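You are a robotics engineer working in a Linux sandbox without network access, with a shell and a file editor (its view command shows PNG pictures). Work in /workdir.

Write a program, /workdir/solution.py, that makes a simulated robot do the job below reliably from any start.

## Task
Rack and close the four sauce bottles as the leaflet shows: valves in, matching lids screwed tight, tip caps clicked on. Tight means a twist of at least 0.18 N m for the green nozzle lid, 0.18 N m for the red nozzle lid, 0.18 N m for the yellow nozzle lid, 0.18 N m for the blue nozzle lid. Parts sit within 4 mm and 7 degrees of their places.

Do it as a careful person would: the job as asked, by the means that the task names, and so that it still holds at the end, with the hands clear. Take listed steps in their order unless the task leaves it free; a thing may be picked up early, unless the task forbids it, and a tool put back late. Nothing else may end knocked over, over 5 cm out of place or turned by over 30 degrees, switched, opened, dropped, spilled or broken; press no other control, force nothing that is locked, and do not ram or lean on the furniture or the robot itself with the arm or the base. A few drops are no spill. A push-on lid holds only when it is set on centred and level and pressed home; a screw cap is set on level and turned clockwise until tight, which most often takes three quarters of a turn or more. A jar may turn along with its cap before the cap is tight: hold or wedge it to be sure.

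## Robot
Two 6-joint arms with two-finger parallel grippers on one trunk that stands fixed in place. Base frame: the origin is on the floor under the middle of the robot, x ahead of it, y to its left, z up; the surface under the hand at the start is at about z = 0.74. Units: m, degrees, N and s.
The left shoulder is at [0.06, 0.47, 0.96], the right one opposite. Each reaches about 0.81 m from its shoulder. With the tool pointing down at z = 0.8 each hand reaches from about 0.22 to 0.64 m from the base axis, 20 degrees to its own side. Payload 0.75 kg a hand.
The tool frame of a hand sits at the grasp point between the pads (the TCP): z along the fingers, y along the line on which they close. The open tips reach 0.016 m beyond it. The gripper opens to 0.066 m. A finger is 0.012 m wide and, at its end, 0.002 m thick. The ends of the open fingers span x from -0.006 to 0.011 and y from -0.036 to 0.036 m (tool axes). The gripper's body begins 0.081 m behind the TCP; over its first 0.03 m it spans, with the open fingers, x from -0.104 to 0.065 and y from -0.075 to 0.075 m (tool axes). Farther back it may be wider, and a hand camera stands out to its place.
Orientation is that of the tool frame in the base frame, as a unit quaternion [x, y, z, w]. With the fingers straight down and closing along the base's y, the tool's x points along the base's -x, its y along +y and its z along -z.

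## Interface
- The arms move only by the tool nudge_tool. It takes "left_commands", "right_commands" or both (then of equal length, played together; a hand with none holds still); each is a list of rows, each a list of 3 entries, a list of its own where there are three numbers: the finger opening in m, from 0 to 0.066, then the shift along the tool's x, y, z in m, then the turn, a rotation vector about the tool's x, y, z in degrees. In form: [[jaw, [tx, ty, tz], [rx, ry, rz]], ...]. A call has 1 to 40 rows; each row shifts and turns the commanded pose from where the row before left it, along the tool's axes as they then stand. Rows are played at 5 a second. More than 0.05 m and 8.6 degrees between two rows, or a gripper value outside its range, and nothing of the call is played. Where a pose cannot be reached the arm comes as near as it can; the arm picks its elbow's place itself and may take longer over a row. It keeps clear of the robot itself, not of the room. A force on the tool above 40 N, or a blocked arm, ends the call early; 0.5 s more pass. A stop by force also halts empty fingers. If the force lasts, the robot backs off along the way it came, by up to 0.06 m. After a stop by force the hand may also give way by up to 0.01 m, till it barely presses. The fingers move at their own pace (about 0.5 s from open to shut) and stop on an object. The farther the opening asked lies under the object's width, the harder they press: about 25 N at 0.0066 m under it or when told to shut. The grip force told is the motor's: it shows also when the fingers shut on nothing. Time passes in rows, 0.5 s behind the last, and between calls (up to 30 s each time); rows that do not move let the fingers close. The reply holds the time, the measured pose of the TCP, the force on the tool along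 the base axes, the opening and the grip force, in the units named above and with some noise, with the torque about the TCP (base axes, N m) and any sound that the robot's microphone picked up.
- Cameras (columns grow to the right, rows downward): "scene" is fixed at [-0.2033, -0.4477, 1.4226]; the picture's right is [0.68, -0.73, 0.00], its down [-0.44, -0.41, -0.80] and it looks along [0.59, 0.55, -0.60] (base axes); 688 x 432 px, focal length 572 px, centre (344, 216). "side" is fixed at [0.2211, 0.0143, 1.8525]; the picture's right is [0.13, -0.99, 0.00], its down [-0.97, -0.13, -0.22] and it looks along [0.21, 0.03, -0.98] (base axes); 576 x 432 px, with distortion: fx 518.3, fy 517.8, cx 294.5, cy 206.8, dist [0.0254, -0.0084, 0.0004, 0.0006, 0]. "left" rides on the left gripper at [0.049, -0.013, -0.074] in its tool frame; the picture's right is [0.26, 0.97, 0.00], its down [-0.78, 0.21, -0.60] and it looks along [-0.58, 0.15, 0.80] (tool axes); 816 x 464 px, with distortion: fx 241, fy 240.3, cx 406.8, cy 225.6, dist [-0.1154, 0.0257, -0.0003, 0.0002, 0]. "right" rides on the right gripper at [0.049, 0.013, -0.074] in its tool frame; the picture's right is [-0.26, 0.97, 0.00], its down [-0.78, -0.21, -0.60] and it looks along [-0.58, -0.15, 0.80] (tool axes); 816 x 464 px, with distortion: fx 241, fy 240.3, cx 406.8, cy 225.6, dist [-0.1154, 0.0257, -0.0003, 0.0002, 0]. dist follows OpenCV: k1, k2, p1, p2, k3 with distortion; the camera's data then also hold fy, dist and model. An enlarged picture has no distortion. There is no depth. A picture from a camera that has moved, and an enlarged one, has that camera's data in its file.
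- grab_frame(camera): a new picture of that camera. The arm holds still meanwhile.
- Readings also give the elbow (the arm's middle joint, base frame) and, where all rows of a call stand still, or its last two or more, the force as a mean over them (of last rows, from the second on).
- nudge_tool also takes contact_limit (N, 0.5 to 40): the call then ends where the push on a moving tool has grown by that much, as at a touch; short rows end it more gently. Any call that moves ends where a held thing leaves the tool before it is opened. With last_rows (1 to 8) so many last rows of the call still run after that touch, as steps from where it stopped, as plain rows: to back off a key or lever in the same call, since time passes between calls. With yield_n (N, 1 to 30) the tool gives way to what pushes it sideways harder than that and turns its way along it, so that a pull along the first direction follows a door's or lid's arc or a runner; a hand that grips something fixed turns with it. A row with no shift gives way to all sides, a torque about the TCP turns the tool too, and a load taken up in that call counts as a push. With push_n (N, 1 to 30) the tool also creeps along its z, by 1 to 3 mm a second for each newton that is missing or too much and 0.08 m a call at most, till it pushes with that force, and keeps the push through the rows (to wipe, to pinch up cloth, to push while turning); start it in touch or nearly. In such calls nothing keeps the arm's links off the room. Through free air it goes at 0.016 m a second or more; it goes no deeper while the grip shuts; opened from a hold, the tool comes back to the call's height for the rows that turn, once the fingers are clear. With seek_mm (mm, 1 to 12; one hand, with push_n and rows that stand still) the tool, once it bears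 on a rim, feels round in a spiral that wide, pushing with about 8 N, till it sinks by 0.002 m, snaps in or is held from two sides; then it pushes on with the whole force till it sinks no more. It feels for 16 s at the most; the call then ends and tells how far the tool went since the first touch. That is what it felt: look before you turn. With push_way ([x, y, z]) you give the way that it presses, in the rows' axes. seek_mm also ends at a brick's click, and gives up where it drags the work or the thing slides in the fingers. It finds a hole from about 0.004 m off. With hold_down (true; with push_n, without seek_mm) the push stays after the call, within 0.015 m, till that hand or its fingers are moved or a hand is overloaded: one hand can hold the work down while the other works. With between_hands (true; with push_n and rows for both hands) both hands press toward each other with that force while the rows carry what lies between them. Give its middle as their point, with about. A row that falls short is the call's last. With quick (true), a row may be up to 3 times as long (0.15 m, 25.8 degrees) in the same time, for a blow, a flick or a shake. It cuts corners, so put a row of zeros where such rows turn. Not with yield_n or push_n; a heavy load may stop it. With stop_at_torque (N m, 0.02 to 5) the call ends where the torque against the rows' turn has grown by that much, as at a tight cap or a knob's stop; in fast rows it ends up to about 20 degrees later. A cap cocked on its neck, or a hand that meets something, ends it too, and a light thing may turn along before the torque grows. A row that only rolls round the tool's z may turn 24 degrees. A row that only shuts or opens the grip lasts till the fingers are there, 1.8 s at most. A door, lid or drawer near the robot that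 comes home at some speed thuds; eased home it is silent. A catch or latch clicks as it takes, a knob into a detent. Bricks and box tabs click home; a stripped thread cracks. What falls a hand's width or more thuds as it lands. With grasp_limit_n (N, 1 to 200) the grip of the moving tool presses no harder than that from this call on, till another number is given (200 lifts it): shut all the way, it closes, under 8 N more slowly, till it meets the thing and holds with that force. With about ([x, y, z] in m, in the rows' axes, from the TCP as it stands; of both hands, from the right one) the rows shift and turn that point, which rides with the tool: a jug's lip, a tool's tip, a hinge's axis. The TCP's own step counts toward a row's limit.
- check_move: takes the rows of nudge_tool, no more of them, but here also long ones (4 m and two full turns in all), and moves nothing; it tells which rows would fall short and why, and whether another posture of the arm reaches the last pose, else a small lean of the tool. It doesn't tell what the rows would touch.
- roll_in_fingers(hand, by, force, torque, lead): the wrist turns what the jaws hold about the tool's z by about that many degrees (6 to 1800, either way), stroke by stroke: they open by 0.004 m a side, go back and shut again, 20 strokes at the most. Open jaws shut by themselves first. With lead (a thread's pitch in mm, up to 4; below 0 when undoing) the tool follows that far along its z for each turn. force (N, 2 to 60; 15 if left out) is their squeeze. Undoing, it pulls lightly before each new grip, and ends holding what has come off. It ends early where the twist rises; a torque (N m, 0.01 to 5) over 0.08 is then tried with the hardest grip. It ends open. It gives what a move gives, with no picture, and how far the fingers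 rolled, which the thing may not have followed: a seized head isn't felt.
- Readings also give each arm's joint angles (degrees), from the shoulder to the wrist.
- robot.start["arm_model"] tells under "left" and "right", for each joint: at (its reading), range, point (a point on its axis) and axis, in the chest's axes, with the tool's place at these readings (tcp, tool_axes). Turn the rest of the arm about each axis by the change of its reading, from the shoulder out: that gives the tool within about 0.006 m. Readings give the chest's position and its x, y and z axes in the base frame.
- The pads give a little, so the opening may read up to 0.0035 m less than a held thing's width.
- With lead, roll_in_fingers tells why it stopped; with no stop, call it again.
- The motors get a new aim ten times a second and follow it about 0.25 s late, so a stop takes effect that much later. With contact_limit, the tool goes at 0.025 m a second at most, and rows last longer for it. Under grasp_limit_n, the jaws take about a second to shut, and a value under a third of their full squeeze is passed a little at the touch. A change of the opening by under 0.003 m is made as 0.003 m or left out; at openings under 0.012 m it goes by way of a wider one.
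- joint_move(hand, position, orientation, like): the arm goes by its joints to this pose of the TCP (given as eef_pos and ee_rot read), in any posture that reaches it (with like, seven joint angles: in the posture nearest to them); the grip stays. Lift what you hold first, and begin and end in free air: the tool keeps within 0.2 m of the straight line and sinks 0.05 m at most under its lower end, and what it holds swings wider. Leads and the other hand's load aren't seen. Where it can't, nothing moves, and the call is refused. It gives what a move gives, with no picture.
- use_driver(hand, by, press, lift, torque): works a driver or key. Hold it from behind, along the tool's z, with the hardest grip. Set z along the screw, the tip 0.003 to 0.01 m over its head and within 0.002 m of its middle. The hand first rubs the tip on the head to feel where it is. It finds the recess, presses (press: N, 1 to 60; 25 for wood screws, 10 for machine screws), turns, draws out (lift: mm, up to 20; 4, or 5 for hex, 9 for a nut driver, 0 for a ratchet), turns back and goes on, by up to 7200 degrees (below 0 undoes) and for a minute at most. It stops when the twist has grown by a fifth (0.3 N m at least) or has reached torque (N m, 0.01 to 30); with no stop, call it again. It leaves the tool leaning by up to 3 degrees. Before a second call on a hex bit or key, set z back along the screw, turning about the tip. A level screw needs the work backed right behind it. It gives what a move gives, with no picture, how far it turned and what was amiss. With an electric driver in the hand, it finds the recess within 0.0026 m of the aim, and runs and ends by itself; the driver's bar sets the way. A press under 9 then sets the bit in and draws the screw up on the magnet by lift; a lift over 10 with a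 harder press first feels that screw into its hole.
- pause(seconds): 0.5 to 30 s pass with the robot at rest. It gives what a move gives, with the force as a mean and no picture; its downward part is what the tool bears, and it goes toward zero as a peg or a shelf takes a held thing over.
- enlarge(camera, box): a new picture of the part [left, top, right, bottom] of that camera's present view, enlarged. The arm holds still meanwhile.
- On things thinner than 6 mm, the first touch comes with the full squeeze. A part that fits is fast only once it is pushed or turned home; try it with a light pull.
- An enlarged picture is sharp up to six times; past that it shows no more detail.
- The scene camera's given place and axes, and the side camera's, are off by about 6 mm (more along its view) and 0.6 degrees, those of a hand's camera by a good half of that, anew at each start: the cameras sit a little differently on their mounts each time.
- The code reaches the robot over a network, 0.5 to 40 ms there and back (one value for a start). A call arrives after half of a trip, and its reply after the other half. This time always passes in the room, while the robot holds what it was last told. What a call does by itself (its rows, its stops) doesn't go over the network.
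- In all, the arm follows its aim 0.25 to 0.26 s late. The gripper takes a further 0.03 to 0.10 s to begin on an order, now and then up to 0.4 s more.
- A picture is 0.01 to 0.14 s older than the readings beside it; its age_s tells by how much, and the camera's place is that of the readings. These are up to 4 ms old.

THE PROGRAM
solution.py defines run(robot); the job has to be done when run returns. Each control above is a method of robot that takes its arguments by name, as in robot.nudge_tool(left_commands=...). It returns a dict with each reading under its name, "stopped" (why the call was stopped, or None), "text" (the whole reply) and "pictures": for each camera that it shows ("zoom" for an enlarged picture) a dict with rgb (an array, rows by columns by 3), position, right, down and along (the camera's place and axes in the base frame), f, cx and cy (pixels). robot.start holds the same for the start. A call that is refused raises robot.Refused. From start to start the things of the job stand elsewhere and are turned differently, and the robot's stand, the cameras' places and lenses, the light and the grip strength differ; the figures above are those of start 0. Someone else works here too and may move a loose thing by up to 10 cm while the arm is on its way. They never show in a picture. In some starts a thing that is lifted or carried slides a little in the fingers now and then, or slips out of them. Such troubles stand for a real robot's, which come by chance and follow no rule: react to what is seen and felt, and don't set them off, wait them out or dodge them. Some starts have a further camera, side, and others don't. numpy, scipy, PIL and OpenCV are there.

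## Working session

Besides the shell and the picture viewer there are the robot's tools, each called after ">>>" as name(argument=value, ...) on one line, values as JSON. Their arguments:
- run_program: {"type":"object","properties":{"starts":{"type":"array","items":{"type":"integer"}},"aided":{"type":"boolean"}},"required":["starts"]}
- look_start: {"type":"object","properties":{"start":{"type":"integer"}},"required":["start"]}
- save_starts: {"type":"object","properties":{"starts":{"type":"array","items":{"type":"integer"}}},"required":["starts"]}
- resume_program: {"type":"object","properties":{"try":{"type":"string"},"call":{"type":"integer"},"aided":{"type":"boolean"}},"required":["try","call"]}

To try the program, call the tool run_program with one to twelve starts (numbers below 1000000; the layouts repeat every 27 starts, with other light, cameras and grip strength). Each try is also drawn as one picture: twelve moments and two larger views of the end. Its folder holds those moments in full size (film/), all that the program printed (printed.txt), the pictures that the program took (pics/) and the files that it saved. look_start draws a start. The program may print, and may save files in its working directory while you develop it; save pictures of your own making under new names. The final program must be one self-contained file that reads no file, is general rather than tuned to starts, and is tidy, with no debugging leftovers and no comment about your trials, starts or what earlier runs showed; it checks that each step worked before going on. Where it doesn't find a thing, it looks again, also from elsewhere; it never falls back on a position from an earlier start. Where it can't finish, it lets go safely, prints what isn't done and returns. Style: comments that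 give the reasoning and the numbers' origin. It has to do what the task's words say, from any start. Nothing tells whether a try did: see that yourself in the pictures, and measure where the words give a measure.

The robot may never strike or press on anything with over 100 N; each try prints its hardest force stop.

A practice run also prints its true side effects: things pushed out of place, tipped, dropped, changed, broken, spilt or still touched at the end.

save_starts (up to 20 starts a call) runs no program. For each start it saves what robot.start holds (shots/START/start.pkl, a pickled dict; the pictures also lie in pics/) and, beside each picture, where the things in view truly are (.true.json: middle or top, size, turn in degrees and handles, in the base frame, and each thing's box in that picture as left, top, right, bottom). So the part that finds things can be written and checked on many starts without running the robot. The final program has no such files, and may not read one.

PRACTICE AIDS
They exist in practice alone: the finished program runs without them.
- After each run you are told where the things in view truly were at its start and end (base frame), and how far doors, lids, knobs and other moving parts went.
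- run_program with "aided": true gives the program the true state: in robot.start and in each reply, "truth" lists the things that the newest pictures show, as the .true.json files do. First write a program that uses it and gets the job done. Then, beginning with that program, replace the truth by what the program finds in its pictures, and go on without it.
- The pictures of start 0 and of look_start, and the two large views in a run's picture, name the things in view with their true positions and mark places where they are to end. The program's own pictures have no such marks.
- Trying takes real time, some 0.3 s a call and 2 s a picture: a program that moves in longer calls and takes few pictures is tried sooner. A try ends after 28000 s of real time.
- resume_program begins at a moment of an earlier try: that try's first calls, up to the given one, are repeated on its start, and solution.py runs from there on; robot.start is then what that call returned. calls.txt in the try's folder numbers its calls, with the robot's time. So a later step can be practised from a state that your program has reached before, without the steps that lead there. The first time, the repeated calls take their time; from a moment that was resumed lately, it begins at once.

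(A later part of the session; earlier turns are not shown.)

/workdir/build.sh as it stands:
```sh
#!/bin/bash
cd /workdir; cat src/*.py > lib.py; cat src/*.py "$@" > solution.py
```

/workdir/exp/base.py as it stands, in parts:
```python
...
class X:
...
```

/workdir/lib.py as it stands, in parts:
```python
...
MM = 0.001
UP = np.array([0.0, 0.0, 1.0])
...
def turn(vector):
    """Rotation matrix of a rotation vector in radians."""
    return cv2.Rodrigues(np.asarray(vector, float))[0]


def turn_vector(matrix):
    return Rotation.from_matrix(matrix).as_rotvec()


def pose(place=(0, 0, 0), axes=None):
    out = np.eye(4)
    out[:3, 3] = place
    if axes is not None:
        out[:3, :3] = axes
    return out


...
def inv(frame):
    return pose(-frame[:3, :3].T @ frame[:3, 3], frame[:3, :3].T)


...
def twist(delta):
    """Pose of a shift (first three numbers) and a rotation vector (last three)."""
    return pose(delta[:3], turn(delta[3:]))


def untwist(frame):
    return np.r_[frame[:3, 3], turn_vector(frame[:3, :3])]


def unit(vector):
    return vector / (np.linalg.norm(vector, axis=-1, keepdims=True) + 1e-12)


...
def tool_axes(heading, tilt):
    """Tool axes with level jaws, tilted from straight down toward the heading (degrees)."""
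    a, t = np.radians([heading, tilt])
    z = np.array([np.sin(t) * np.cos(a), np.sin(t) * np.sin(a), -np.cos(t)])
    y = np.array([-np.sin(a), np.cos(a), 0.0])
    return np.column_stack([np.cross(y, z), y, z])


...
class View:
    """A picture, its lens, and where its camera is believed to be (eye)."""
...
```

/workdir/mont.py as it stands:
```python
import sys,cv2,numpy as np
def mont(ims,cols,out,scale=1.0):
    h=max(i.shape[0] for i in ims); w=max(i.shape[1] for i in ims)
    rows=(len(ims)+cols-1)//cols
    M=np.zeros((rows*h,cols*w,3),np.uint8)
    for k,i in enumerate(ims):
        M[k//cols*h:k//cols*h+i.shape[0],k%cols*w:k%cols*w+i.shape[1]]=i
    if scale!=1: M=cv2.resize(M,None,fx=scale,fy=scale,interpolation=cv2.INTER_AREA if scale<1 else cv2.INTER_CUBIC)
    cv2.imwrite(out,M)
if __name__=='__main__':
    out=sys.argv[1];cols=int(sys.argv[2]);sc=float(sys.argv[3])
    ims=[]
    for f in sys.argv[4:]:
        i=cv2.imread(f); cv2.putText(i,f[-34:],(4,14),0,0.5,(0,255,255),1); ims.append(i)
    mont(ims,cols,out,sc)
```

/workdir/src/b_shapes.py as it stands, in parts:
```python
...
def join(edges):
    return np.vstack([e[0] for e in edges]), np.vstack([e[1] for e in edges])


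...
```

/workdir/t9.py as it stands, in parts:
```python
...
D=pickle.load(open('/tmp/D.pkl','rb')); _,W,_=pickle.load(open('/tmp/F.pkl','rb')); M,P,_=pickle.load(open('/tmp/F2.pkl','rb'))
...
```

```bash
cd /workdir
cat > src/d_arm.py <<'EOF'


# ----------------------------------------------------------------------- arms

HANDS = ("left", "right")
OPEN = 0.066
# Degrees by which each joint's aim must lead it before it slides, backward and forward.
# These are first guesses from slow moves; each arm refines its own as it goes.
SLACK = np.radians([[-0.2, -0.9, -0.7, -0.25, -0.25, -0.25], [0.25, 0.6, 0.4, 0.25, 0.25, 0.25]])
# N m per radian by which a joint's motor answers a lead of its aim.
STIFFNESS = np.array([43, 265, 227, 10.4, 37, 10.4])
# A joint nearer than this to its goal is left alone: about 0.2 mm at the fingers.
CLOSE_ENOUGH = np.radians([0.02, 0.025, 0.03, 0.07, 0.07, 0.15])


class Chain:
    """One arm's kinematics, from the joint axes that the robot tells at the start."""

    def __init__(self, model, chest):
        self.real = [k for k, axis in enumerate(model["axis"]) if any(axis)]
        self.home = np.radians(model["at"])[self.real]
        self.limits = np.radians(model["range"])[self.real]
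        self.axes = unit(np.array(model["axis"], float)[self.real])
        self.points = np.array(model["point"])[self.real] + chest
        self.tool = pose(np.add(model["tcp"], chest), Rotation.from_matrix(np.array(model["tool_axes"]).T).as_matrix())
        self.shoulder = self.points[1]

    def links(self, joints):
        """The tool's pose and each joint's point and axis at these joint angles."""
        moved, points, axes = np.eye(4), [], []
        for point, axis, angle in zip(self.points, self.axes, joints - self.home):
            points.append(moved[:3, :3] @ point + moved[:3, 3])
            axes.append(moved[:3, :3] @ axis)
            axes_turn = turn(axis * angle)
            moved = moved @ pose(point - axes_turn @ point, axes_turn)
        return moved @ self.tool, np.array(points), np.array(axes)

    def jacobian(self, joints):
        tool, points, axes = self.links(joints)
        return tool, np.hstack([np.cross(axes, tool[:3, 3] - points), axes]).T

    def solve(self, goal, joints):
        """Joint angles near the given ones that reach the goal, and the distance left."""
        joints = np.array(joints, float)
        for _ in range(40):
            tool, slopes = self.jacobian(joints)
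            miss = np.r_[goal[:3, 3] - tool[:3, 3], turn_vector(goal[:3, :3] @ tool[:3, :3].T)]
            if np.abs(miss).max() < 1e-5:
                break
            step = np.linalg.solve(slopes.T @ slopes + 1e-5 * np.eye(6), slopes.T @ miss)
            joints = np.clip(joints + step * min(1, 0.4 / np.abs(step).max()), *self.limits.T)
        return joints, np.abs(miss).max()

    def weight(self, joints):
        """Torque of the arm's own weight on each joint, for three masses of about 0.8 kg."""
        tool, points, axes = self.links(joints)
        masses = np.array([(points[1] + points[2]) / 2, (points[2] + points[4]) / 2, (points[4] + tool[:3, 3]) / 2])
        levers = np.cross(masses[None] - points[:, None], -8 * UP)
        return np.einsum("jmk,jk,jm->j", levers, axes, np.arange(6)[:, None] < [2, 3, 6])


def between(a, b, share):
    return pose(a[:3, 3] + share * (b[:3, 3] - a[:3, 3]),
                turn(share * turn_vector(b[:3, :3] @ a[:3, :3].T)) @ a[:3, :3])


def apart(a, b):
    """Metres and degrees between two poses."""
    return np.linalg.norm(b[:3, 3] - a[:3, 3]), np.degrees(np.linalg.norm(turn_vector(b[:3, :3] @ a[:3, :3].T)))


def eased(rows):
    """Shares of a move that would take so many rows at full speed, starting and ending gently."""
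    count = int(np.ceil(rows + 1.5))
    speeds = np.minimum(np.minimum(np.arange(count) + 1, np.arange(count)[::-1] + 0.5) / 2.2, 1)
    while speeds.sum() / speeds.max() < rows:
        speeds = np.insert(speeds, speeds.argmax(), speeds.max())
    return np.cumsum(speeds) / speeds.sum()


def spaced(corners, step=0.035, degrees=7.0):
    """One pose for each row along straight legs through the corners."""
    poses = []
    for a, b in zip(corners, corners[1:]):
        length, angle = apart(a, b)
        poses += [between(a, b, share) for share in eased(max(length / step, angle / degrees))]
    return poses


class Arm:
    """An arm as it truly stands. Its readings are corrected by a fitted error model, and its
    aim leads each joint by the slack that friction leaves."""

    def __init__(self, robot, hand):
        self.robot, self.hand = robot, hand
        self.side = 1 if hand == "left" else -1
        self.chain = Chain(robot.start["arm_model"][hand], np.array(robot.start["chest position"]))
        # Joint offsets, sag of each joint per N m, and shift and turn of the arm's foot.
        self.error = np.zeros(18)
        self.slack = SLACK.copy()
        self.jaw = OPEN
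        self.read(robot.start)
        self.aim = self.joints.copy()
        self.told_mount = inv(self.chain.links(self.joints)[0]) @ View(robot.start["pictures"][hand]).told
        self.mount = self.told_mount

    def read(self, reply):
        told = pose(reply[self.hand + "_eef_pos"], Rotation.from_quat(reply[self.hand + "_ee_rot"]).as_matrix())
        # The pose is told more finely than the joint angles are.
        self.joints = self.chain.solve(told, np.radians(reply[self.hand + "_joint angles"])[self.chain.real])[0]
        self.width = reply[self.hand + "_width"]
        self.force = np.array(reply.get(self.hand + "_mean force", reply[self.hand + "_contact_force"]))
        self.moment = np.array(reply[self.hand + "_moment"])

    def foot(self, error):
        return pose(self.chain.shoulder) @ twist(error[12:]) @ pose(-self.chain.shoulder)

    def tool_at(self, joints, error=None):
        error = self.error if error is None else error
        return self.foot(error) @ self.chain.links(joints + error[:6] + error[6:12] * self.chain.weight(joints))[0]

    @property
    def tool(self):
        return self.tool_at(self.joints)

    def joints_for(self, goal, near):
        """The readings at which the tool truly stands at the goal."""
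        offsets = self.error[:6] + self.error[6:12] * self.chain.weight(near)
        true, miss = self.chain.solve(inv(self.foot(self.error)) @ goal, near + offsets)
        if miss > 2 * MM:
            raise Trouble(f"the {self.hand} arm cannot reach {goal[:3, 3].round(3)}")
        return true - self.error[:6] - self.error[6:12] * self.chain.weight(true - offsets)

    def aims(self, poses, push=None):
        """Joint aims that lead the tool through the poses, each with a force and torque to bear."""
        lead, last, aims = self.aim - self.joints, self.joints, []
        for index, goal in enumerate(poses):
            joints = self.joints_for(goal, last)
            moving = np.abs(joints - last) > CLOSE_ENOUGH
            lead = np.where(moving, np.where(joints > last, self.slack[1], self.slack[0]), lead)
            last = np.where(moving, joints, last)
            aims.append(last + lead)
        self.goal = last
        return aims

    def rows(self, aims, jaw=None):
        """Rows of nudge_tool for these joint aims, split where one would be too long."""
        self.jaw = self.jaw if jaw is None else jaw
        rows = []
        for aim in aims:
            a, b = self.chain.links(self.aim)[0], self.chain.links(aim)[0]
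            length, angle = apart(a, b)
            count = int(max(length / 0.0495, angle / 8.5)) + 1
            for k in range(count):
                step = untwist(inv(between(a, b, k / count)) @ between(a, b, (k + 1) / count))
                rows.append([float(self.jaw), step[:3].tolist(), np.degrees(step[3:]).tolist()])
            self.aim = aim
        return rows
EOF
cat > exp/devwrap.py <<'EOF'


# ======================= DEV ONLY =======================
import pickle as _pk, time as _tm, os as _os, traceback as _tb
class Logged:
    def __init__(s, robot, n0=0):
        s._r=robot; s.start=robot.start; s.Refused=robot.Refused; s.n=n0; s.t0=_tm.time(); s.truth=robot.start.get('truth')
        s.f=open('calls.pkl','wb'); s._dump('start',{},robot.start)
    def _dump(s,name,k,r):
        q=r if isinstance(r,str) else {**{a:b for a,b in r.items() if a!='pictures'},'pictures':{c:{a:b for a,b in v.items() if a!='rgb'} for c,v in r.get('pictures',{}).items()}}
        _pk.dump((s.n,name,k,q,_tm.time()-s.t0),s.f); s.f.flush()
    def __getattr__(s,name):
        if name.startswith('_'): raise AttributeError(name)
        def call(**k):
            s.n+=1
            try: r=getattr(s._r,name)(**k)
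            except s._r.Refused as e: s._dump(name,k,str(e)); raise
            s._dump(name,k,r)
            if r.get('truth'): s.truth=r['truth']
            return r
        return call
_LOG=[None]
def log(*a):
    if _LOG[0] is None: _LOG[0]=open('dev.txt','w')
    print(*[np.round(x,4).tolist() if isinstance(x,(np.ndarray,float)) else x for x in a],file=_LOG[0],flush=True)
EOF
cat > exp/e5.py <<'EOF'
class Trouble(Exception): pass
def run(robot):
    robot=Logged(robot); A={h:Arm(robot,h) for h in HANDS}; D=[]
    def play(a,aims):
        rows=a.rows(aims)
        for i in range(0,len(rows),40): r=robot.nudge_tool(**{a.hand+'_commands':rows[i:i+40]}); a.read(r)
    play(A['left'],A['left'].aims(spaced([A['left'].tool,pose([0.28,0.45,1.1],tool_axes(0,10))])))
    a=A['right']; rng=np.random.default_rng(0)
    for i in range(14):
        while True:
            p=np.array([rng.uniform(0.3,0.55),rng.uniform(-0.3,0.03),rng.uniform(0.97,1.0)]); d=p-a.chain.shoulder
            g=pose(p,tool_axes(np.degrees(np.arctan2(d[1],d[0]))+rng.uniform(-35,35),rng.uniform(15,50)))
            if 0.3<np.linalg.norm(p-0.2*g[:3,2]-a.chain.shoulder)<0.595: break
        for k in range(7):
            if k==2: g=pose(rng.normal(0,1.5,3)*MM)@g
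            if k==4: g=pose([0,0,-0.02])@g
            q0=a.joints; aims=a.aims(spaced([a.tool,g],0.035 if k==0 else 0.01)); n=len(aims)
            still=i%3+1
            aims+=[aims[-1]]*still
            lead=aims[-1]-a.goal; centre=i%2
            if centre: aims.append(a.goal+a.slack.mean(0))
            play(a,aims); q1=a.joints; e=a.tool[:3,3]-g[:3,3]; f=a.force
            if k in(0,6): a.read(robot.pause(seconds=1.5))
            D.append(dict(i=i,k=k,q0=q0,goal=a.goal,lead=lead,q1=q1,q2=a.joints,still=still,centre=centre,e=e,n=n,f=f))
    _pk.dump(D,open('D.pkl','wb')); print(_tm.time()-robot.t0)
EOF
./build.sh exp/devwrap.py exp/e5.py; cat > dev_ins.txt <<'EOF'
EOF
rm dev_ins.txt
```

```text
(no output)
```

>>> run_program(starts=[0,8], aided=true)

```text
start 0: the program ran to its end; ended at 224 s after 127 calls; force stops 0; side effects: none; picture: runs/008_start0/film.png
truly, at the start (base frame, m): black bottle plate middle [0.417, 0.021, 0.745], turned -90.0 degrees; mint sauce bottle middle [0.587, 0.31, 0.807], turned -117.0 degrees; drip valve middle [0.318, 0.231, 0.751], turned -141.0 degrees; red wine jus bottle middle [0.341, 0.347, 0.807], turned 67.0 degrees; drip valve middle [0.77, 0.408, 0.751], turned 109.0 degrees; mustard bottle middle [0.673, 0.344, 0.807], turned 174.0 degrees; drip valve middle [0.338, -0.148, 0.751], turned -113.0 degrees; aioli bottle middle [0.505, 0.334, 0.807], turned 2.0 degrees; drip valve middle [0.463, -0.312, 0.751], turned 29.0 degrees; green nozzle lid middle [0.562, -0.286, 0.767], turned -78.0 degrees; green tip cap middle [0.348, -0.292, 0.75], turned 124.0 degrees; red nozzle lid middle [0.69, -0.274, 0.767], turned 0.0 degrees; red tip cap middle [0.402, -0.295, 0.75], turned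 -111.0 degrees; yellow nozzle lid middle [0.409, -0.238, 0.767], turned -99.0 degrees; yellow tip cap middle [0.497, -0.229, 0.75], turned -113.0 degrees; blue nozzle lid middle [0.607, -0.211, 0.767], turned -100.0 degrees
truly, at the end (base frame, m): black bottle plate middle [0.417, 0.021, 0.745], turned -90.0 degrees; mint sauce bottle middle [0.587, 0.31, 0.807], turned -117.0 degrees; drip valve middle [0.318, 0.231, 0.751], turned -141.0 degrees; red wine jus bottle middle [0.341, 0.347, 0.807], turned 67.0 degrees; drip valve middle [0.77, 0.408, 0.751], turned 109.0 degrees; mustard bottle middle [0.673, 0.344, 0.807], turned 174.0 degrees; drip valve middle [0.338, -0.148, 0.751], turned -113.0 degrees; aioli bottle middle [0.505, 0.334, 0.807], turned 2.0 degrees; drip valve middle [0.463, -0.312, 0.751], turned 29.0 degrees; green nozzle lid middle [0.562, -0.286, 0.767], turned -78.0 degrees; green tip cap middle [0.348, -0.292, 0.75], turned 124.0 degrees; red nozzle lid middle [0.69, -0.274, 0.767], turned 0.0 degrees; red tip cap middle [0.402, -0.295, 0.75], turned -111.0 degrees; yellow nozzle lid middle [0.409, -0.238, 0.767], turned -99.0 degrees; yellow tip cap middle [0.497, -0.229, 0.75], turned -113.0 degrees; blue nozzle lid middle [0.607, -0.211, 0.767], turned -100.0 degrees
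136.2600998878479

start 8: the program ran to its end; ended at 220 s after 127 calls; force stops 0; side effects: none; picture: runs/008_start8/film.png
truly, at the start (base frame, m): black bottle plate middle [0.338, -0.015, 0.745], turned -90.0 degrees; mint sauce bottle middle [0.477, 0.283, 0.807], turned 3.0 degrees; drip valve middle [0.361, 0.322, 0.751], turned -99.0 degrees; red wine jus bottle middle [0.355, 0.231, 0.807], turned -72.0 degrees; drip valve middle [0.236, 0.102, 0.751], turned 68.0 degrees; mustard bottle middle [0.567, 0.285, 0.807], turned -95.0 degrees; drip valve middle [0.716, -0.267, 0.751], turned 160.0 degrees; aioli bottle middle [0.257, 0.299, 0.807], turned 100.0 degrees; drip valve middle [0.582, -0.281, 0.751], turned 176.0 degrees; green nozzle lid middle [0.252, -0.158, 0.767], turned -63.0 degrees; green tip cap middle [0.21, -0.068, 0.75], turned 98.0 degrees; red nozzle lid middle [0.502, -0.262, 0.767], turned 85.0 degrees; red tip cap middle [0.275, 0.214, 0.75], turned -34.0 degrees; yellow nozzle lid middle [0.395, -0.269, 0.767], turned 73.0 degrees; yellow tip cap middle [0.55, 0.076, 0.75], turned 94.0 degrees; blue nozzle lid middle [0.553, -0.132, 0.767], turned 176.0 degrees
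truly, at the end (base frame, m): black bottle plate middle [0.338, -0.015, 0.745], turned -90.0 degrees; mint sauce bottle middle [0.477, 0.283, 0.807], turned 3.0 degrees; drip valve middle [0.361, 0.322, 0.751], turned -99.0 degrees; red wine jus bottle middle [0.355, 0.231, 0.807], turned -72.0 degrees; drip valve middle [0.236, 0.102, 0.751], turned 68.0 degrees; mustard bottle middle [0.567, 0.285, 0.807], turned -95.0 degrees; drip valve middle [0.716, -0.267, 0.751], turned 160.0 degrees; aioli bottle middle [0.257, 0.299, 0.807], turned 100.0 degrees; drip valve middle [0.582, -0.281, 0.751], turned 176.0 degrees; green nozzle lid middle [0.252, -0.158, 0.767], turned -63.0 degrees; green tip cap middle [0.21, -0.068, 0.75], turned 98.0 degrees; red nozzle lid middle [0.502, -0.262, 0.767], turned 85.0 degrees; red tip cap middle [0.275, 0.214, 0.75], turned -34.0 degrees; yellow nozzle lid middle [0.395, -0.269, 0.767], turned 73.0 degrees; yellow tip cap middle [0.55, 0.076, 0.75], turned 94.0 degrees; blue nozzle lid middle [0.553, -0.132, 0.767], turned 176.0 degrees
141.60391759872437
```

```bash
cd /workdir; cat > t12.py <<'EOF'
from dev import *
import sys
D=pickle.load(open(sys.argv[1]+'/D.pkl','rb'))
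f=lambda v,w=6,p=2:' '.join(f'{x:{w}.{p}f}' for x in v)
for d in D[:42]:
    print(d['i'],d['k'],'s',d['still'],'c',d['centre'],'n',d['n'],'| want',f(np.clip(np.degrees(d['goal']-d['q0']),-9.9,9.9),5),'| miss',f(np.degrees(d['q1']-d['goal']),5),'| mm',f(d['e']*1000,4,1),'| creep '+f(np.degrees(d['q2']-d['q1']),5) if d['k'] in(0,6) else '')
EOF
python3 t12.py runs/008_start0
```

```text
0 0 s 1 c 0 n 9 | want  9.90  2.83  9.90 -9.90 -9.90  9.90 | miss  0.11  0.29 -0.11 -0.17  0.05  0.15 | mm  0.2  0.9 -1.4 | creep  0.05  0.02  0.08 -0.12  0.03  0.02
0 1 s 1 c 0 n 2 | want -0.15 -0.31  0.00  0.28 -0.08 -0.17 | miss  0.15  0.07  0.13 -0.34  0.11  0.41 | mm -0.5  0.2 -0.7 
0 2 s 1 c 0 n 2 | want  0.00  0.11 -0.65  0.61  0.24 -0.68 | miss -0.23  0.20 -0.23  0.05  0.10 -0.05 | mm  1.7 -1.1 -0.2 
0 3 s 1 c 0 n 2 | want  0.23 -0.20  0.23  0.00 -0.10  0.00 | miss  0.10  0.04  0.01 -0.12  0.18  0.15 | mm -0.5  0.0 -0.3 
0 4 s 1 c 0 n 4 | want -0.09  1.72  1.85 -3.15 -2.53  4.13 | miss  0.05  0.42 -0.07 -0.77  0.09  0.58 | mm  1.1  0.0 -1.9 
0 5 s 1 c 0 n 2 | want -0.04 -0.42  0.05  0.77 -0.09 -0.58 | miss -0.00  0.37  0.09 -0.48  0.16  0.32 | mm  0.3 -0.9 -2.7 
0 6 s 1 c 0 n 2 | want  0.00 -0.37 -0.05  0.48 -0.10 -0.21 | miss  0.03  0.19 -0.24 -0.54  0.13  0.40 | mm  1.3  0.3  0.6 | creep -0.05 -0.05 -0.10  0.17  0.00 -0.09
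1 0 s 2 c 1 n 9 | want  9.90  9.90 -9.90  9.90  9.90 -9.90 | miss  0.28  0.43 -0.11 -0.20  0.42 -0.18 | mm -1.7  0.8 -3.9 | creep  0.05  0.09 -0.07 -0.13 -0.15  0.42
1 1 s 2 c 1 n 2 | want -0.33 -0.52  0.19  0.33 -0.27 -0.16 | miss  0.13  0.40  0.18 -0.38  0.03  0.02 | mm -0.5  0.1 -4.8 
1 2 s 2 c 1 n 2 | want -0.20 -0.74  0.62  0.12 -0.43  0.19 | miss  0.16  0.72 -0.14 -0.16  0.39  0.07 | mm -0.6  0.4 -6.6 
1 3 s 2 c 1 n 3 | want -0.16 -0.72  0.12  0.18 -0.32  0.00 | miss  0.20  0.70 -0.07 -0.44  0.36  0.14 | mm -0.5  0.2 -6.4 
1 4 s 2 c 1 n 3 | want -0.20  0.20  2.47 -1.30 -2.93  2.55 | miss  0.13  0.42 -0.16 -0.29  0.42 -0.03 | mm -0.3 -0.1 -3.3 
1 5 s 2 c 1 n 2 | want -0.13 -0.42  0.16  0.29 -0.42  0.00 | miss  0.15  0.37 -0.21 -0.56  0.42  0.10 | mm  0.2 -0.0 -2.0 
1 6 s 2 c 1 n 2 | want -0.15 -0.37  0.21  0.56 -0.42  0.00 | miss  0.00  0.45 -0.11 -0.72  0.10  0.23 | mm  1.6 -0.3 -2.8 | creep -0.03 -0.05 -0.09  0.40  0.05 -0.30
2 0 s 3 c 0 n 7 | want -9.90  3.05 -9.90  9.90  9.90 -9.90 | miss -0.03  0.32 -0.10 -0.07  0.02  0.00 | mm  0.6 -0.2 -2.6 | creep  0.00  0.06 -0.13 -0.02  0.08  0.11
2 1 s 3 c 0 n 2 | want  0.03 -0.37  0.23  0.08 -0.09  0.00 | miss  0.05  0.34 -0.18  0.03  0.29 -0.27 | mm -0.6  0.3 -2.6 
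2 2 s 3 c 0 n 2 | want -0.28 -0.05 -0.39  0.00  0.00  0.00 | miss  0.20  0.07 -0.52 -0.23 -0.27  0.13 | mm  1.5  2.5  2.6 
2 3 s 3 c 0 n 2 | want -0.20 -0.09  0.52  0.26  0.27 -0.22 | miss  0.10  0.03 -0.22 -0.23  0.37 -0.08 | mm -0.5 -0.1  0.7 
2 4 s 3 c 0 n 4 | want -0.09  0.14  3.74  0.19 -4.06  0.17 | miss  0.09  0.50 -0.48 -0.19  0.38  0.31 | mm  0.2  0.6 -2.4 
2 5 s 3 c 0 n 2 | want -0.10 -0.50  0.48  0.13 -0.38 -0.20 | miss  0.02  0.51 -0.46  0.05  0.41  0.08 | mm  0.2  0.3 -2.7 
2 6 s 3 c 0 n 2 | want -0.02 -0.51  0.46  0.00 -0.41 -0.18 | miss  0.01  0.52 -0.48  0.00  0.43  0.16 | mm  0.3  0.2 -2.6 | creep -0.02 -0.03  0.02  0.00  0.01 -0.02
3 0 s 1 c 1 n 9 | want -9.90 -9.90  9.90  9.90 -9.90 -9.90 | miss  0.03 -0.01  0.15  0.09 -0.06 -0.24 | mm -0.5  0.1 -0.7 | creep  0.02 -0.05  0.08 -0.06 -0.18 -0.01
3 1 s 1 c 1 n 2 | want -0.03  0.04 -0.22  0.00  0.24  0.17 | miss -0.10  0.15  0.04  0.07 -0.06 -0.11 | mm  0.6 -0.4 -1.1 
3 2 s 1 c 1 n 2 | want -0.13 -0.18  0.10  0.00  0.08  0.00 | miss  0.00  0.01  0.29 -0.16 -0.01 -0.10 | mm -0.9 -0.9 -2.2 
3 3 s 1 c 1 n 2 | want  0.00  0.00 -0.29  0.12  0.00  0.00 | miss  0.01 -0.05 -0.14 -0.11  0.28 -0.20 | mm -0.3  0.0  0.8 
3 4 s 1 c 1 n 4 | want  0.00  1.29  2.45  2.17 -3.08 -2.73 | miss -0.04  0.13  0.05 -0.09  0.05 -0.35 | mm -0.2 -0.4 -1.6 
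3 5 s 1 c 1 n 2 | want  0.02 -0.13 -0.03  0.09  0.00  0.24 | miss  0.20  0.05 -0.33  0.11 -0.08 -0.19 | mm  0.3  2.2  1.8 
3 6 s 1 c 1 n 2 | want -0.20 -0.03  0.31 -0.07  0.00  0.21 | miss -0.00 -0.02  0.26 -0.36 -0.28  0.11 | mm  0.1 -1.2 -1.8 | creep -0.06  0.04 -0.08  0.31  0.19 -0.24
4 0 s 2 c 0 n 7 | want  9.90 -2.19 -1.30 -9.90 -3.23  9.90 | miss  0.50  0.20  0.02 -1.26  0.50  1.00 | mm -1.5 -0.3 -2.0 | creep -0.00  0.06 -0.09  0.01  0.02 -0.01
4 1 s 2 c 0 n 2 | want -0.50 -0.26  0.05  1.25 -0.52 -0.98 | miss  0.17  0.13  0.37 -0.62 -0.23  0.64 | mm -0.5 -0.5 -2.8 
4 2 s 2 c 0 n 3 | want -0.05 -0.08 -0.85  0.66  0.71 -0.54 | miss  0.08  0.05  0.13 -0.84 -0.04  0.52 | mm  0.8 -0.8 -0.9 
4 3 s 2 c 0 n 2 | want -0.09 -0.04 -0.13  0.84  0.00 -0.63 | miss  0.07  0.02  0.02 -0.78  0.12  0.55 | mm  1.0 -0.8 -0.2 
4 4 s 2 c 0 n 4 | want -0.06  1.20  2.32 -0.20 -3.55  0.68 | miss -0.09  0.25  0.44 -1.18 -0.28  1.25 | mm  2.0 -2.5 -4.0 
4 5 s 2 c 0 n 3 | want  0.07 -0.25 -0.44  1.18  0.23 -1.17 | miss  0.16  0.11  0.16 -0.91  0.07  0.61 | mm  0.3 -0.9 -1.6 
4 6 s 2 c 0 n 2 | want -0.14 -0.11 -0.16  0.90  0.00 -0.61 | miss  0.18  0.09 -0.10 -1.00  0.09  0.40 | mm  0.8  0.0  0.2 | creep -0.04 -0.07 -0.01 -0.01 -0.09  0.08
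5 0 s 3 c 1 n 7 | want -9.90 -3.65 -0.15  5.70  6.29 -6.89 | miss -0.06  0.40 -0.22 -0.16  0.21  0.09 | mm  1.0 -0.4 -2.1 | creep -0.00 -0.01 -0.03  0.01  0.04 -0.01
5 1 s 3 c 1 n 2 | want  0.04 -0.39  0.24  0.10 -0.24  0.00 | miss  0.11  0.06 -0.02 -0.38  0.01  0.52 | mm  0.3 -0.1 -0.2 
5 2 s 3 c 1 n 2 | want  0.21 -0.03 -0.60  0.33  0.62 -0.23 | miss  0.15 -0.20  0.34 -0.21 -0.20  0.45 | mm -1.2 -0.0 -0.3 
5 3 s 3 c 1 n 2 | want -0.15  0.19 -0.34  0.14  0.13 -0.57 | miss  0.02 -0.08  0.25 -0.50 -0.09  0.51 | mm  0.3 -1.3 -0.5 
5 4 s 3 c 1 n 4 | want  0.00  1.26  2.20 -0.08 -3.42  0.39 | miss -0.03  0.24  0.03 -0.07  0.32  0.21 | mm -0.6 -1.0 -2.7 
5 5 s 3 c 1 n 2 | want  0.00 -0.24 -0.03  0.07 -0.32 -0.21 | miss  0.06  0.04 -0.43 -0.20  0.10  0.28 | mm  1.5  1.1  2.4 
5 6 s 3 c 1 n 2 | want -0.03 -0.03  0.43  0.14 -0.10 -0.18 | miss  0.04 -0.08  0.18 -0.56 -0.09  0.51 | mm  0.2 -1.0 -0.2 | creep  0.00 -0.01 -0.01  0.00  0.02 -0.01
```

```bash
cd /workdir; cat > exp/e6.py <<'EOF'
class Trouble(Exception): pass
def run(robot):
    robot=Logged(robot); A={h:Arm(robot,h) for h in HANDS}; D=[]
    def play(aims):
        R={h:A[h].rows(aims[h]) for h in HANDS}; n=max(map(len,R.values()))
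        r=robot.nudge_tool(**{h+'_commands':R[h]+[[OPEN,[0,0,0],[0,0,0]]]*(n-len(R[h])) for h in HANDS})
        for a in A.values(): a.read(r)
        D.append({h:(A[h].aim,A[h].joints,A[h].force,A[h].moment,r['clock']) for h in HANDS})
    for h,a in A.items():
        g=pose([0.33,0.3*a.side,1.05],tool_axes(-20*a.side,20))
        r=robot.joint_move(hand=h,position=g[:3,3].tolist(),orientation=Rotation.from_matrix(g[:3,:3]).as_quat().tolist(),like=list(robot.start[h+'_joint angles'])); a.read(r)
        a.aim=a.chain.solve(g,a.joints)[0]
    for p,hd,t in (((0.33,0.3,1.05),-20,20),((0.55,0.13,0.99),-30,40),((0.45,0.2,0.97),5,35),((0.3,0.15,0.97),-70,10)):
        Q={}
        for h,a in A.items():
            g=pose([p[0],p[1]*a.side,p[2]],tool_axes(hd*a.side,t)); Q[h]=[]; q=a.aim
            for x in spaced([a.chain.links(a.aim)[0],g]): q=a.chain.solve(x,q)[0]; Q[h].append(q)
        play(Q); st=np.radians([0.07,0.16,0.13,0.12,0.08,0.08])
        for d in [1]*10+[-1]*16+[1]*16:
            play({h:[A[h].aim+d*st] for h in HANDS})
        for d in [-16,4,4,4,4,-8,-8,12]:
            play({h:[A[h].aim+d*st] for h in HANDS})
    _pk.dump(D,open('D.pkl','wb')); print(_tm.time()-robot.t0)
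EOF
./build.sh exp/devwrap.py exp/e6.py
cat > plot.py <<'EOF'
import cv2,numpy as np
COL=[(200,0,0),(0,140,0),(0,0,220),(160,0,160),(0,140,200),(120,120,0),(0,0,0),(120,120,120)]
def panel(series,title='',w=400,h=260,lines=True):
    im=np.full((h,w,3),255,np.uint8); X=np.concatenate([s[0] for s in series]); Y=np.concatenate([s[1] for s in series])
    x0,x1,y0,y1=X.min(),X.max()+1e-9,Y.min(),Y.max()+1e-9
    f=lambda x,y:(int(45+(x-x0)/(x1-x0)*(w-55)),int(h-20-(y-y0)/(y1-y0)*(h-40)))
    for t in np.linspace(y0,y1,5): cv2.line(im,f(x0,t),f(x1,t),(225,225,225)); cv2.putText(im,f'{t:.2f}',(0,f(x0,t)[1]+4),0,0.38,(0,0,0))
    for t in np.linspace(x0,x1,5): cv2.putText(im,f'{t:.2f}',(f(t,y0)[0]-20,h-4),0,0.38,(0,0,0))
    for k,(x,y) in enumerate(series):
        P=[f(a,b) for a,b in zip(x,y)]
        if lines: cv2.polylines(im,[np.array(P)],False,COL[k%8],1,cv2.LINE_AA)
        for p in P: cv2.circle(im,p,2,COL[k%8],-1)
    cv2.putText(im,title,(50,13),0,0.45,(0,0,0)); return im
def grid(ims,cols,out):
    while len(ims)%cols: ims.append(np.full_like(ims[0],255))
    cv2.imwrite(out,np.vstack([np.hstack(ims[i:i+cols]) for i in range(0,len(ims),cols)]))
EOF
```

```text
(no output)
```

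>>> run_program(starts=[8], aided=true)

```text
start 8: the program ran to its end; ended at 159 s after 206 calls; force stops 0; side effects: none; picture: runs/009_start8/film.png
truly, at the start (base frame, m): black bottle plate middle [0.338, -0.015, 0.745], turned -90.0 degrees; mint sauce bottle middle [0.477, 0.283, 0.807], turned 3.0 degrees; drip valve middle [0.361, 0.322, 0.751], turned -99.0 degrees; red wine jus bottle middle [0.355, 0.231, 0.807], turned -72.0 degrees; drip valve middle [0.236, 0.102, 0.751], turned 68.0 degrees; mustard bottle middle [0.567, 0.285, 0.807], turned -95.0 degrees; drip valve middle [0.716, -0.267, 0.751], turned 160.0 degrees; aioli bottle middle [0.257, 0.299, 0.807], turned 100.0 degrees; drip valve middle [0.582, -0.281, 0.751], turned 176.0 degrees; green nozzle lid middle [0.252, -0.158, 0.767], turned -63.0 degrees; green tip cap middle [0.21, -0.068, 0.75], turned 98.0 degrees; red nozzle lid middle [0.502, -0.262, 0.767], turned 85.0 degrees; red tip cap middle [0.275, 0.214, 0.75], turned -34.0 degrees; yellow nozzle lid middle [0.395, -0.269, 0.767], turned 73.0 degrees; yellow tip cap middle [0.55, 0.076, 0.75], turned 94.0 degrees; blue nozzle lid middle [0.553, -0.132, 0.767], turned 176.0 degrees
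truly, at the end (base frame, m): black bottle plate middle [0.338, -0.015, 0.745], turned -90.0 degrees; mint sauce bottle middle [0.477, 0.283, 0.807], turned 3.0 degrees; drip valve middle [0.361, 0.322, 0.751], turned -99.0 degrees; red wine jus bottle middle [0.355, 0.231, 0.807], turned -72.0 degrees; drip valve middle [0.236, 0.102, 0.751], turned 68.0 degrees; mustard bottle middle [0.567, 0.285, 0.807], turned -95.0 degrees; drip valve middle [0.716, -0.267, 0.751], turned 160.0 degrees; aioli bottle middle [0.257, 0.299, 0.807], turned 100.0 degrees; drip valve middle [0.582, -0.281, 0.751], turned 176.0 degrees; green nozzle lid middle [0.252, -0.158, 0.767], turned -63.0 degrees; green tip cap middle [0.21, -0.068, 0.75], turned 98.0 degrees; red nozzle lid middle [0.502, -0.262, 0.767], turned 85.0 degrees; red tip cap middle [0.275, 0.214, 0.75], turned -34.0 degrees; yellow nozzle lid middle [0.395, -0.269, 0.767], turned 73.0 degrees; yellow tip cap middle [0.55, 0.076, 0.75], turned 94.0 degrees; blue nozzle lid middle [0.553, -0.132, 0.767], turned 176.0 degrees
138.0726718902588
```

```bash
cd /workdir; cat > t13.py <<'EOF'
from dev import *; from plot import *
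D=pickle.load(open('runs/009_start8/D.pkl','rb')); ims=[]
for h in HANDS:
  for j in range(6):
    S=[]
    for p in range(4):
        d=D[p*51:(p+1)*51]; c=np.degrees([x[h][0][j] for x in d]); q=np.degrees([x[h][1][j] for x in d]); S.append((np.arange(51),c-q))
    ims.append(panel(S,f'{h} j{j} aim-read',520,250))
grid(ims,3,'v/p.png')
EOF
python3 t13.py
```

```text
(no output)
```

View /workdir/v/p.png

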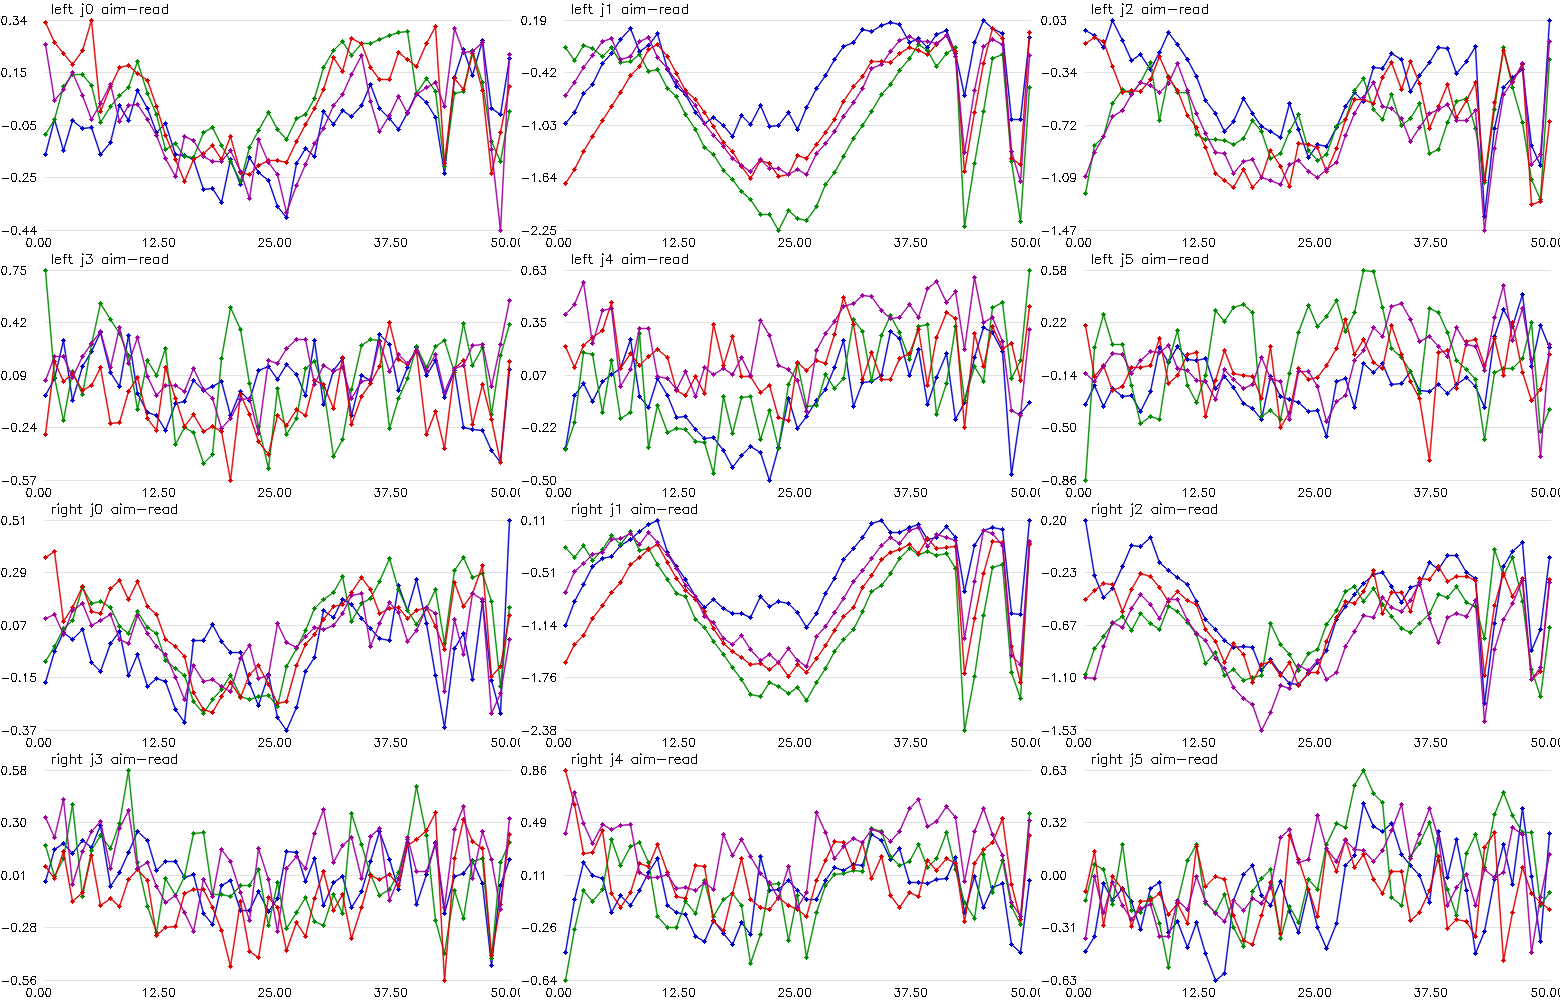

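```bash
cd /workdir; cat > exp/e7.py <<'EOF'
class Trouble(Exception): pass
def run(robot):
    robot=Logged(robot); a=Arm(robot,'right'); h='right'
    g=pose([0.48,-0.2,0.97],tool_axes(25,40))
    r=robot.joint_move(hand=h,position=g[:3,3].tolist(),orientation=Rotation.from_matrix(g[:3,:3]).as_quat().tolist(),like=list(robot.start[h+'_joint angles'])); a.read(r)
    a.read(robot.pause(seconds=3))
    def test(name,n,f):
        log(name)
        for i in range(n):
            q=a.joints; t=a.tool; r=f(i); a.read(r); log('  ',r['clock'],np.degrees(a.joints-q).round(2),((a.tool-t)[:3,3]*1000).round(1),a.force,a.moment)
    Z=[OPEN,[0,0,0],[0,0,0]]
    test('zero',5,lambda i:robot.nudge_tool(right_commands=[Z]))
    test('zero x5',4,lambda i:robot.nudge_tool(right_commands=[Z]*5))
    test('tiny',10,lambda i:robot.nudge_tool(right_commands=[[OPEN,[0,1e-6,0],[0,0,0]]]))
    test('zero',4,lambda i:robot.nudge_tool(right_commands=[Z]))
    test('jaw',6,lambda i:robot.nudge_tool(right_commands=[[OPEN if i%2 else 0.03,[0,0,0],[0,0,0]]]))
    test('0.1mm',10,lambda i:robot.nudge_tool(right_commands=[[OPEN,[0,1e-4,0],[0,0,0]]]))
    test('0.5mm',14,lambda i:robot.nudge_tool(right_commands=[[OPEN,[0,5e-4,0],[0,0,0]]]))
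    test('0.5mm+still',14,lambda i:robot.nudge_tool(right_commands=[[OPEN,[0,5e-4,0],[0,0,0]]]+[Z]*4))
    test('2mm',10,lambda i:robot.nudge_tool(right_commands=[[OPEN,[0,2e-3,0],[0,0,0]]]))
    test('pause',3,lambda i:robot.pause(seconds=1))
    test('2mm contact',10,lambda i:robot.nudge_tool(right_commands=[[OPEN,[0,-2e-3,0],[0,0,0]]],contact_limit=30))
    test('roll',8,lambda i:robot.nudge_tool(right_commands=[[OPEN,[0,0,0],[0,0,1]]]))
EOF
./build.sh exp/devwrap.py exp/e7.py
```

```text
(no output)
```

>>> run_program(starts=[8], aided=true)

```text
start 8: the program ran to its end; ended at 94 s after 100 calls; force stops 0; side effects: none; picture: runs/010_start8/film.png
truly, at the start (base frame, m): black bottle plate middle [0.338, -0.015, 0.745], turned -90.0 degrees; mint sauce bottle middle [0.477, 0.283, 0.807], turned 3.0 degrees; drip valve middle [0.361, 0.322, 0.751], turned -99.0 degrees; red wine jus bottle middle [0.355, 0.231, 0.807], turned -72.0 degrees; drip valve middle [0.236, 0.102, 0.751], turned 68.0 degrees; mustard bottle middle [0.567, 0.285, 0.807], turned -95.0 degrees; drip valve middle [0.716, -0.267, 0.751], turned 160.0 degrees; aioli bottle middle [0.257, 0.299, 0.807], turned 100.0 degrees; drip valve middle [0.582, -0.281, 0.751], turned 176.0 degrees; green nozzle lid middle [0.252, -0.158, 0.767], turned -63.0 degrees; green tip cap middle [0.21, -0.068, 0.75], turned 98.0 degrees; red nozzle lid middle [0.502, -0.262, 0.767], turned 85.0 degrees; red tip cap middle [0.275, 0.214, 0.75], turned -34.0 degrees; yellow nozzle lid middle [0.395, -0.269, 0.767], turned 73.0 degrees; yellow tip cap middle [0.55, 0.076, 0.75], turned 94.0 degrees; blue nozzle lid middle [0.553, -0.132, 0.767], turned 176.0 degrees
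truly, at the end (base frame, m): black bottle plate middle [0.338, -0.015, 0.745], turned -90.0 degrees; mint sauce bottle middle [0.477, 0.283, 0.807], turned 3.0 degrees; drip valve middle [0.361, 0.322, 0.751], turned -99.0 degrees; red wine jus bottle middle [0.355, 0.231, 0.807], turned -72.0 degrees; drip valve middle [0.236, 0.102, 0.751], turned 68.0 degrees; mustard bottle middle [0.567, 0.285, 0.807], turned -95.0 degrees; drip valve middle [0.716, -0.267, 0.751], turned 160.0 degrees; aioli bottle middle [0.257, 0.299, 0.807], turned 100.0 degrees; drip valve middle [0.582, -0.281, 0.751], turned 176.0 degrees; green nozzle lid middle [0.252, -0.158, 0.767], turned -63.0 degrees; green tip cap middle [0.21, -0.068, 0.75], turned 98.0 degrees; red nozzle lid middle [0.502, -0.262, 0.767], turned 85.0 degrees; red tip cap middle [0.275, 0.214, 0.75], turned -34.0 degrees; yellow nozzle lid middle [0.395, -0.269, 0.767], turned 73.0 degrees; yellow tip cap middle [0.55, 0.076, 0.75], turned 94.0 degrees; blue nozzle lid middle [0.553, -0.132, 0.767], turned 176.0 degrees
```

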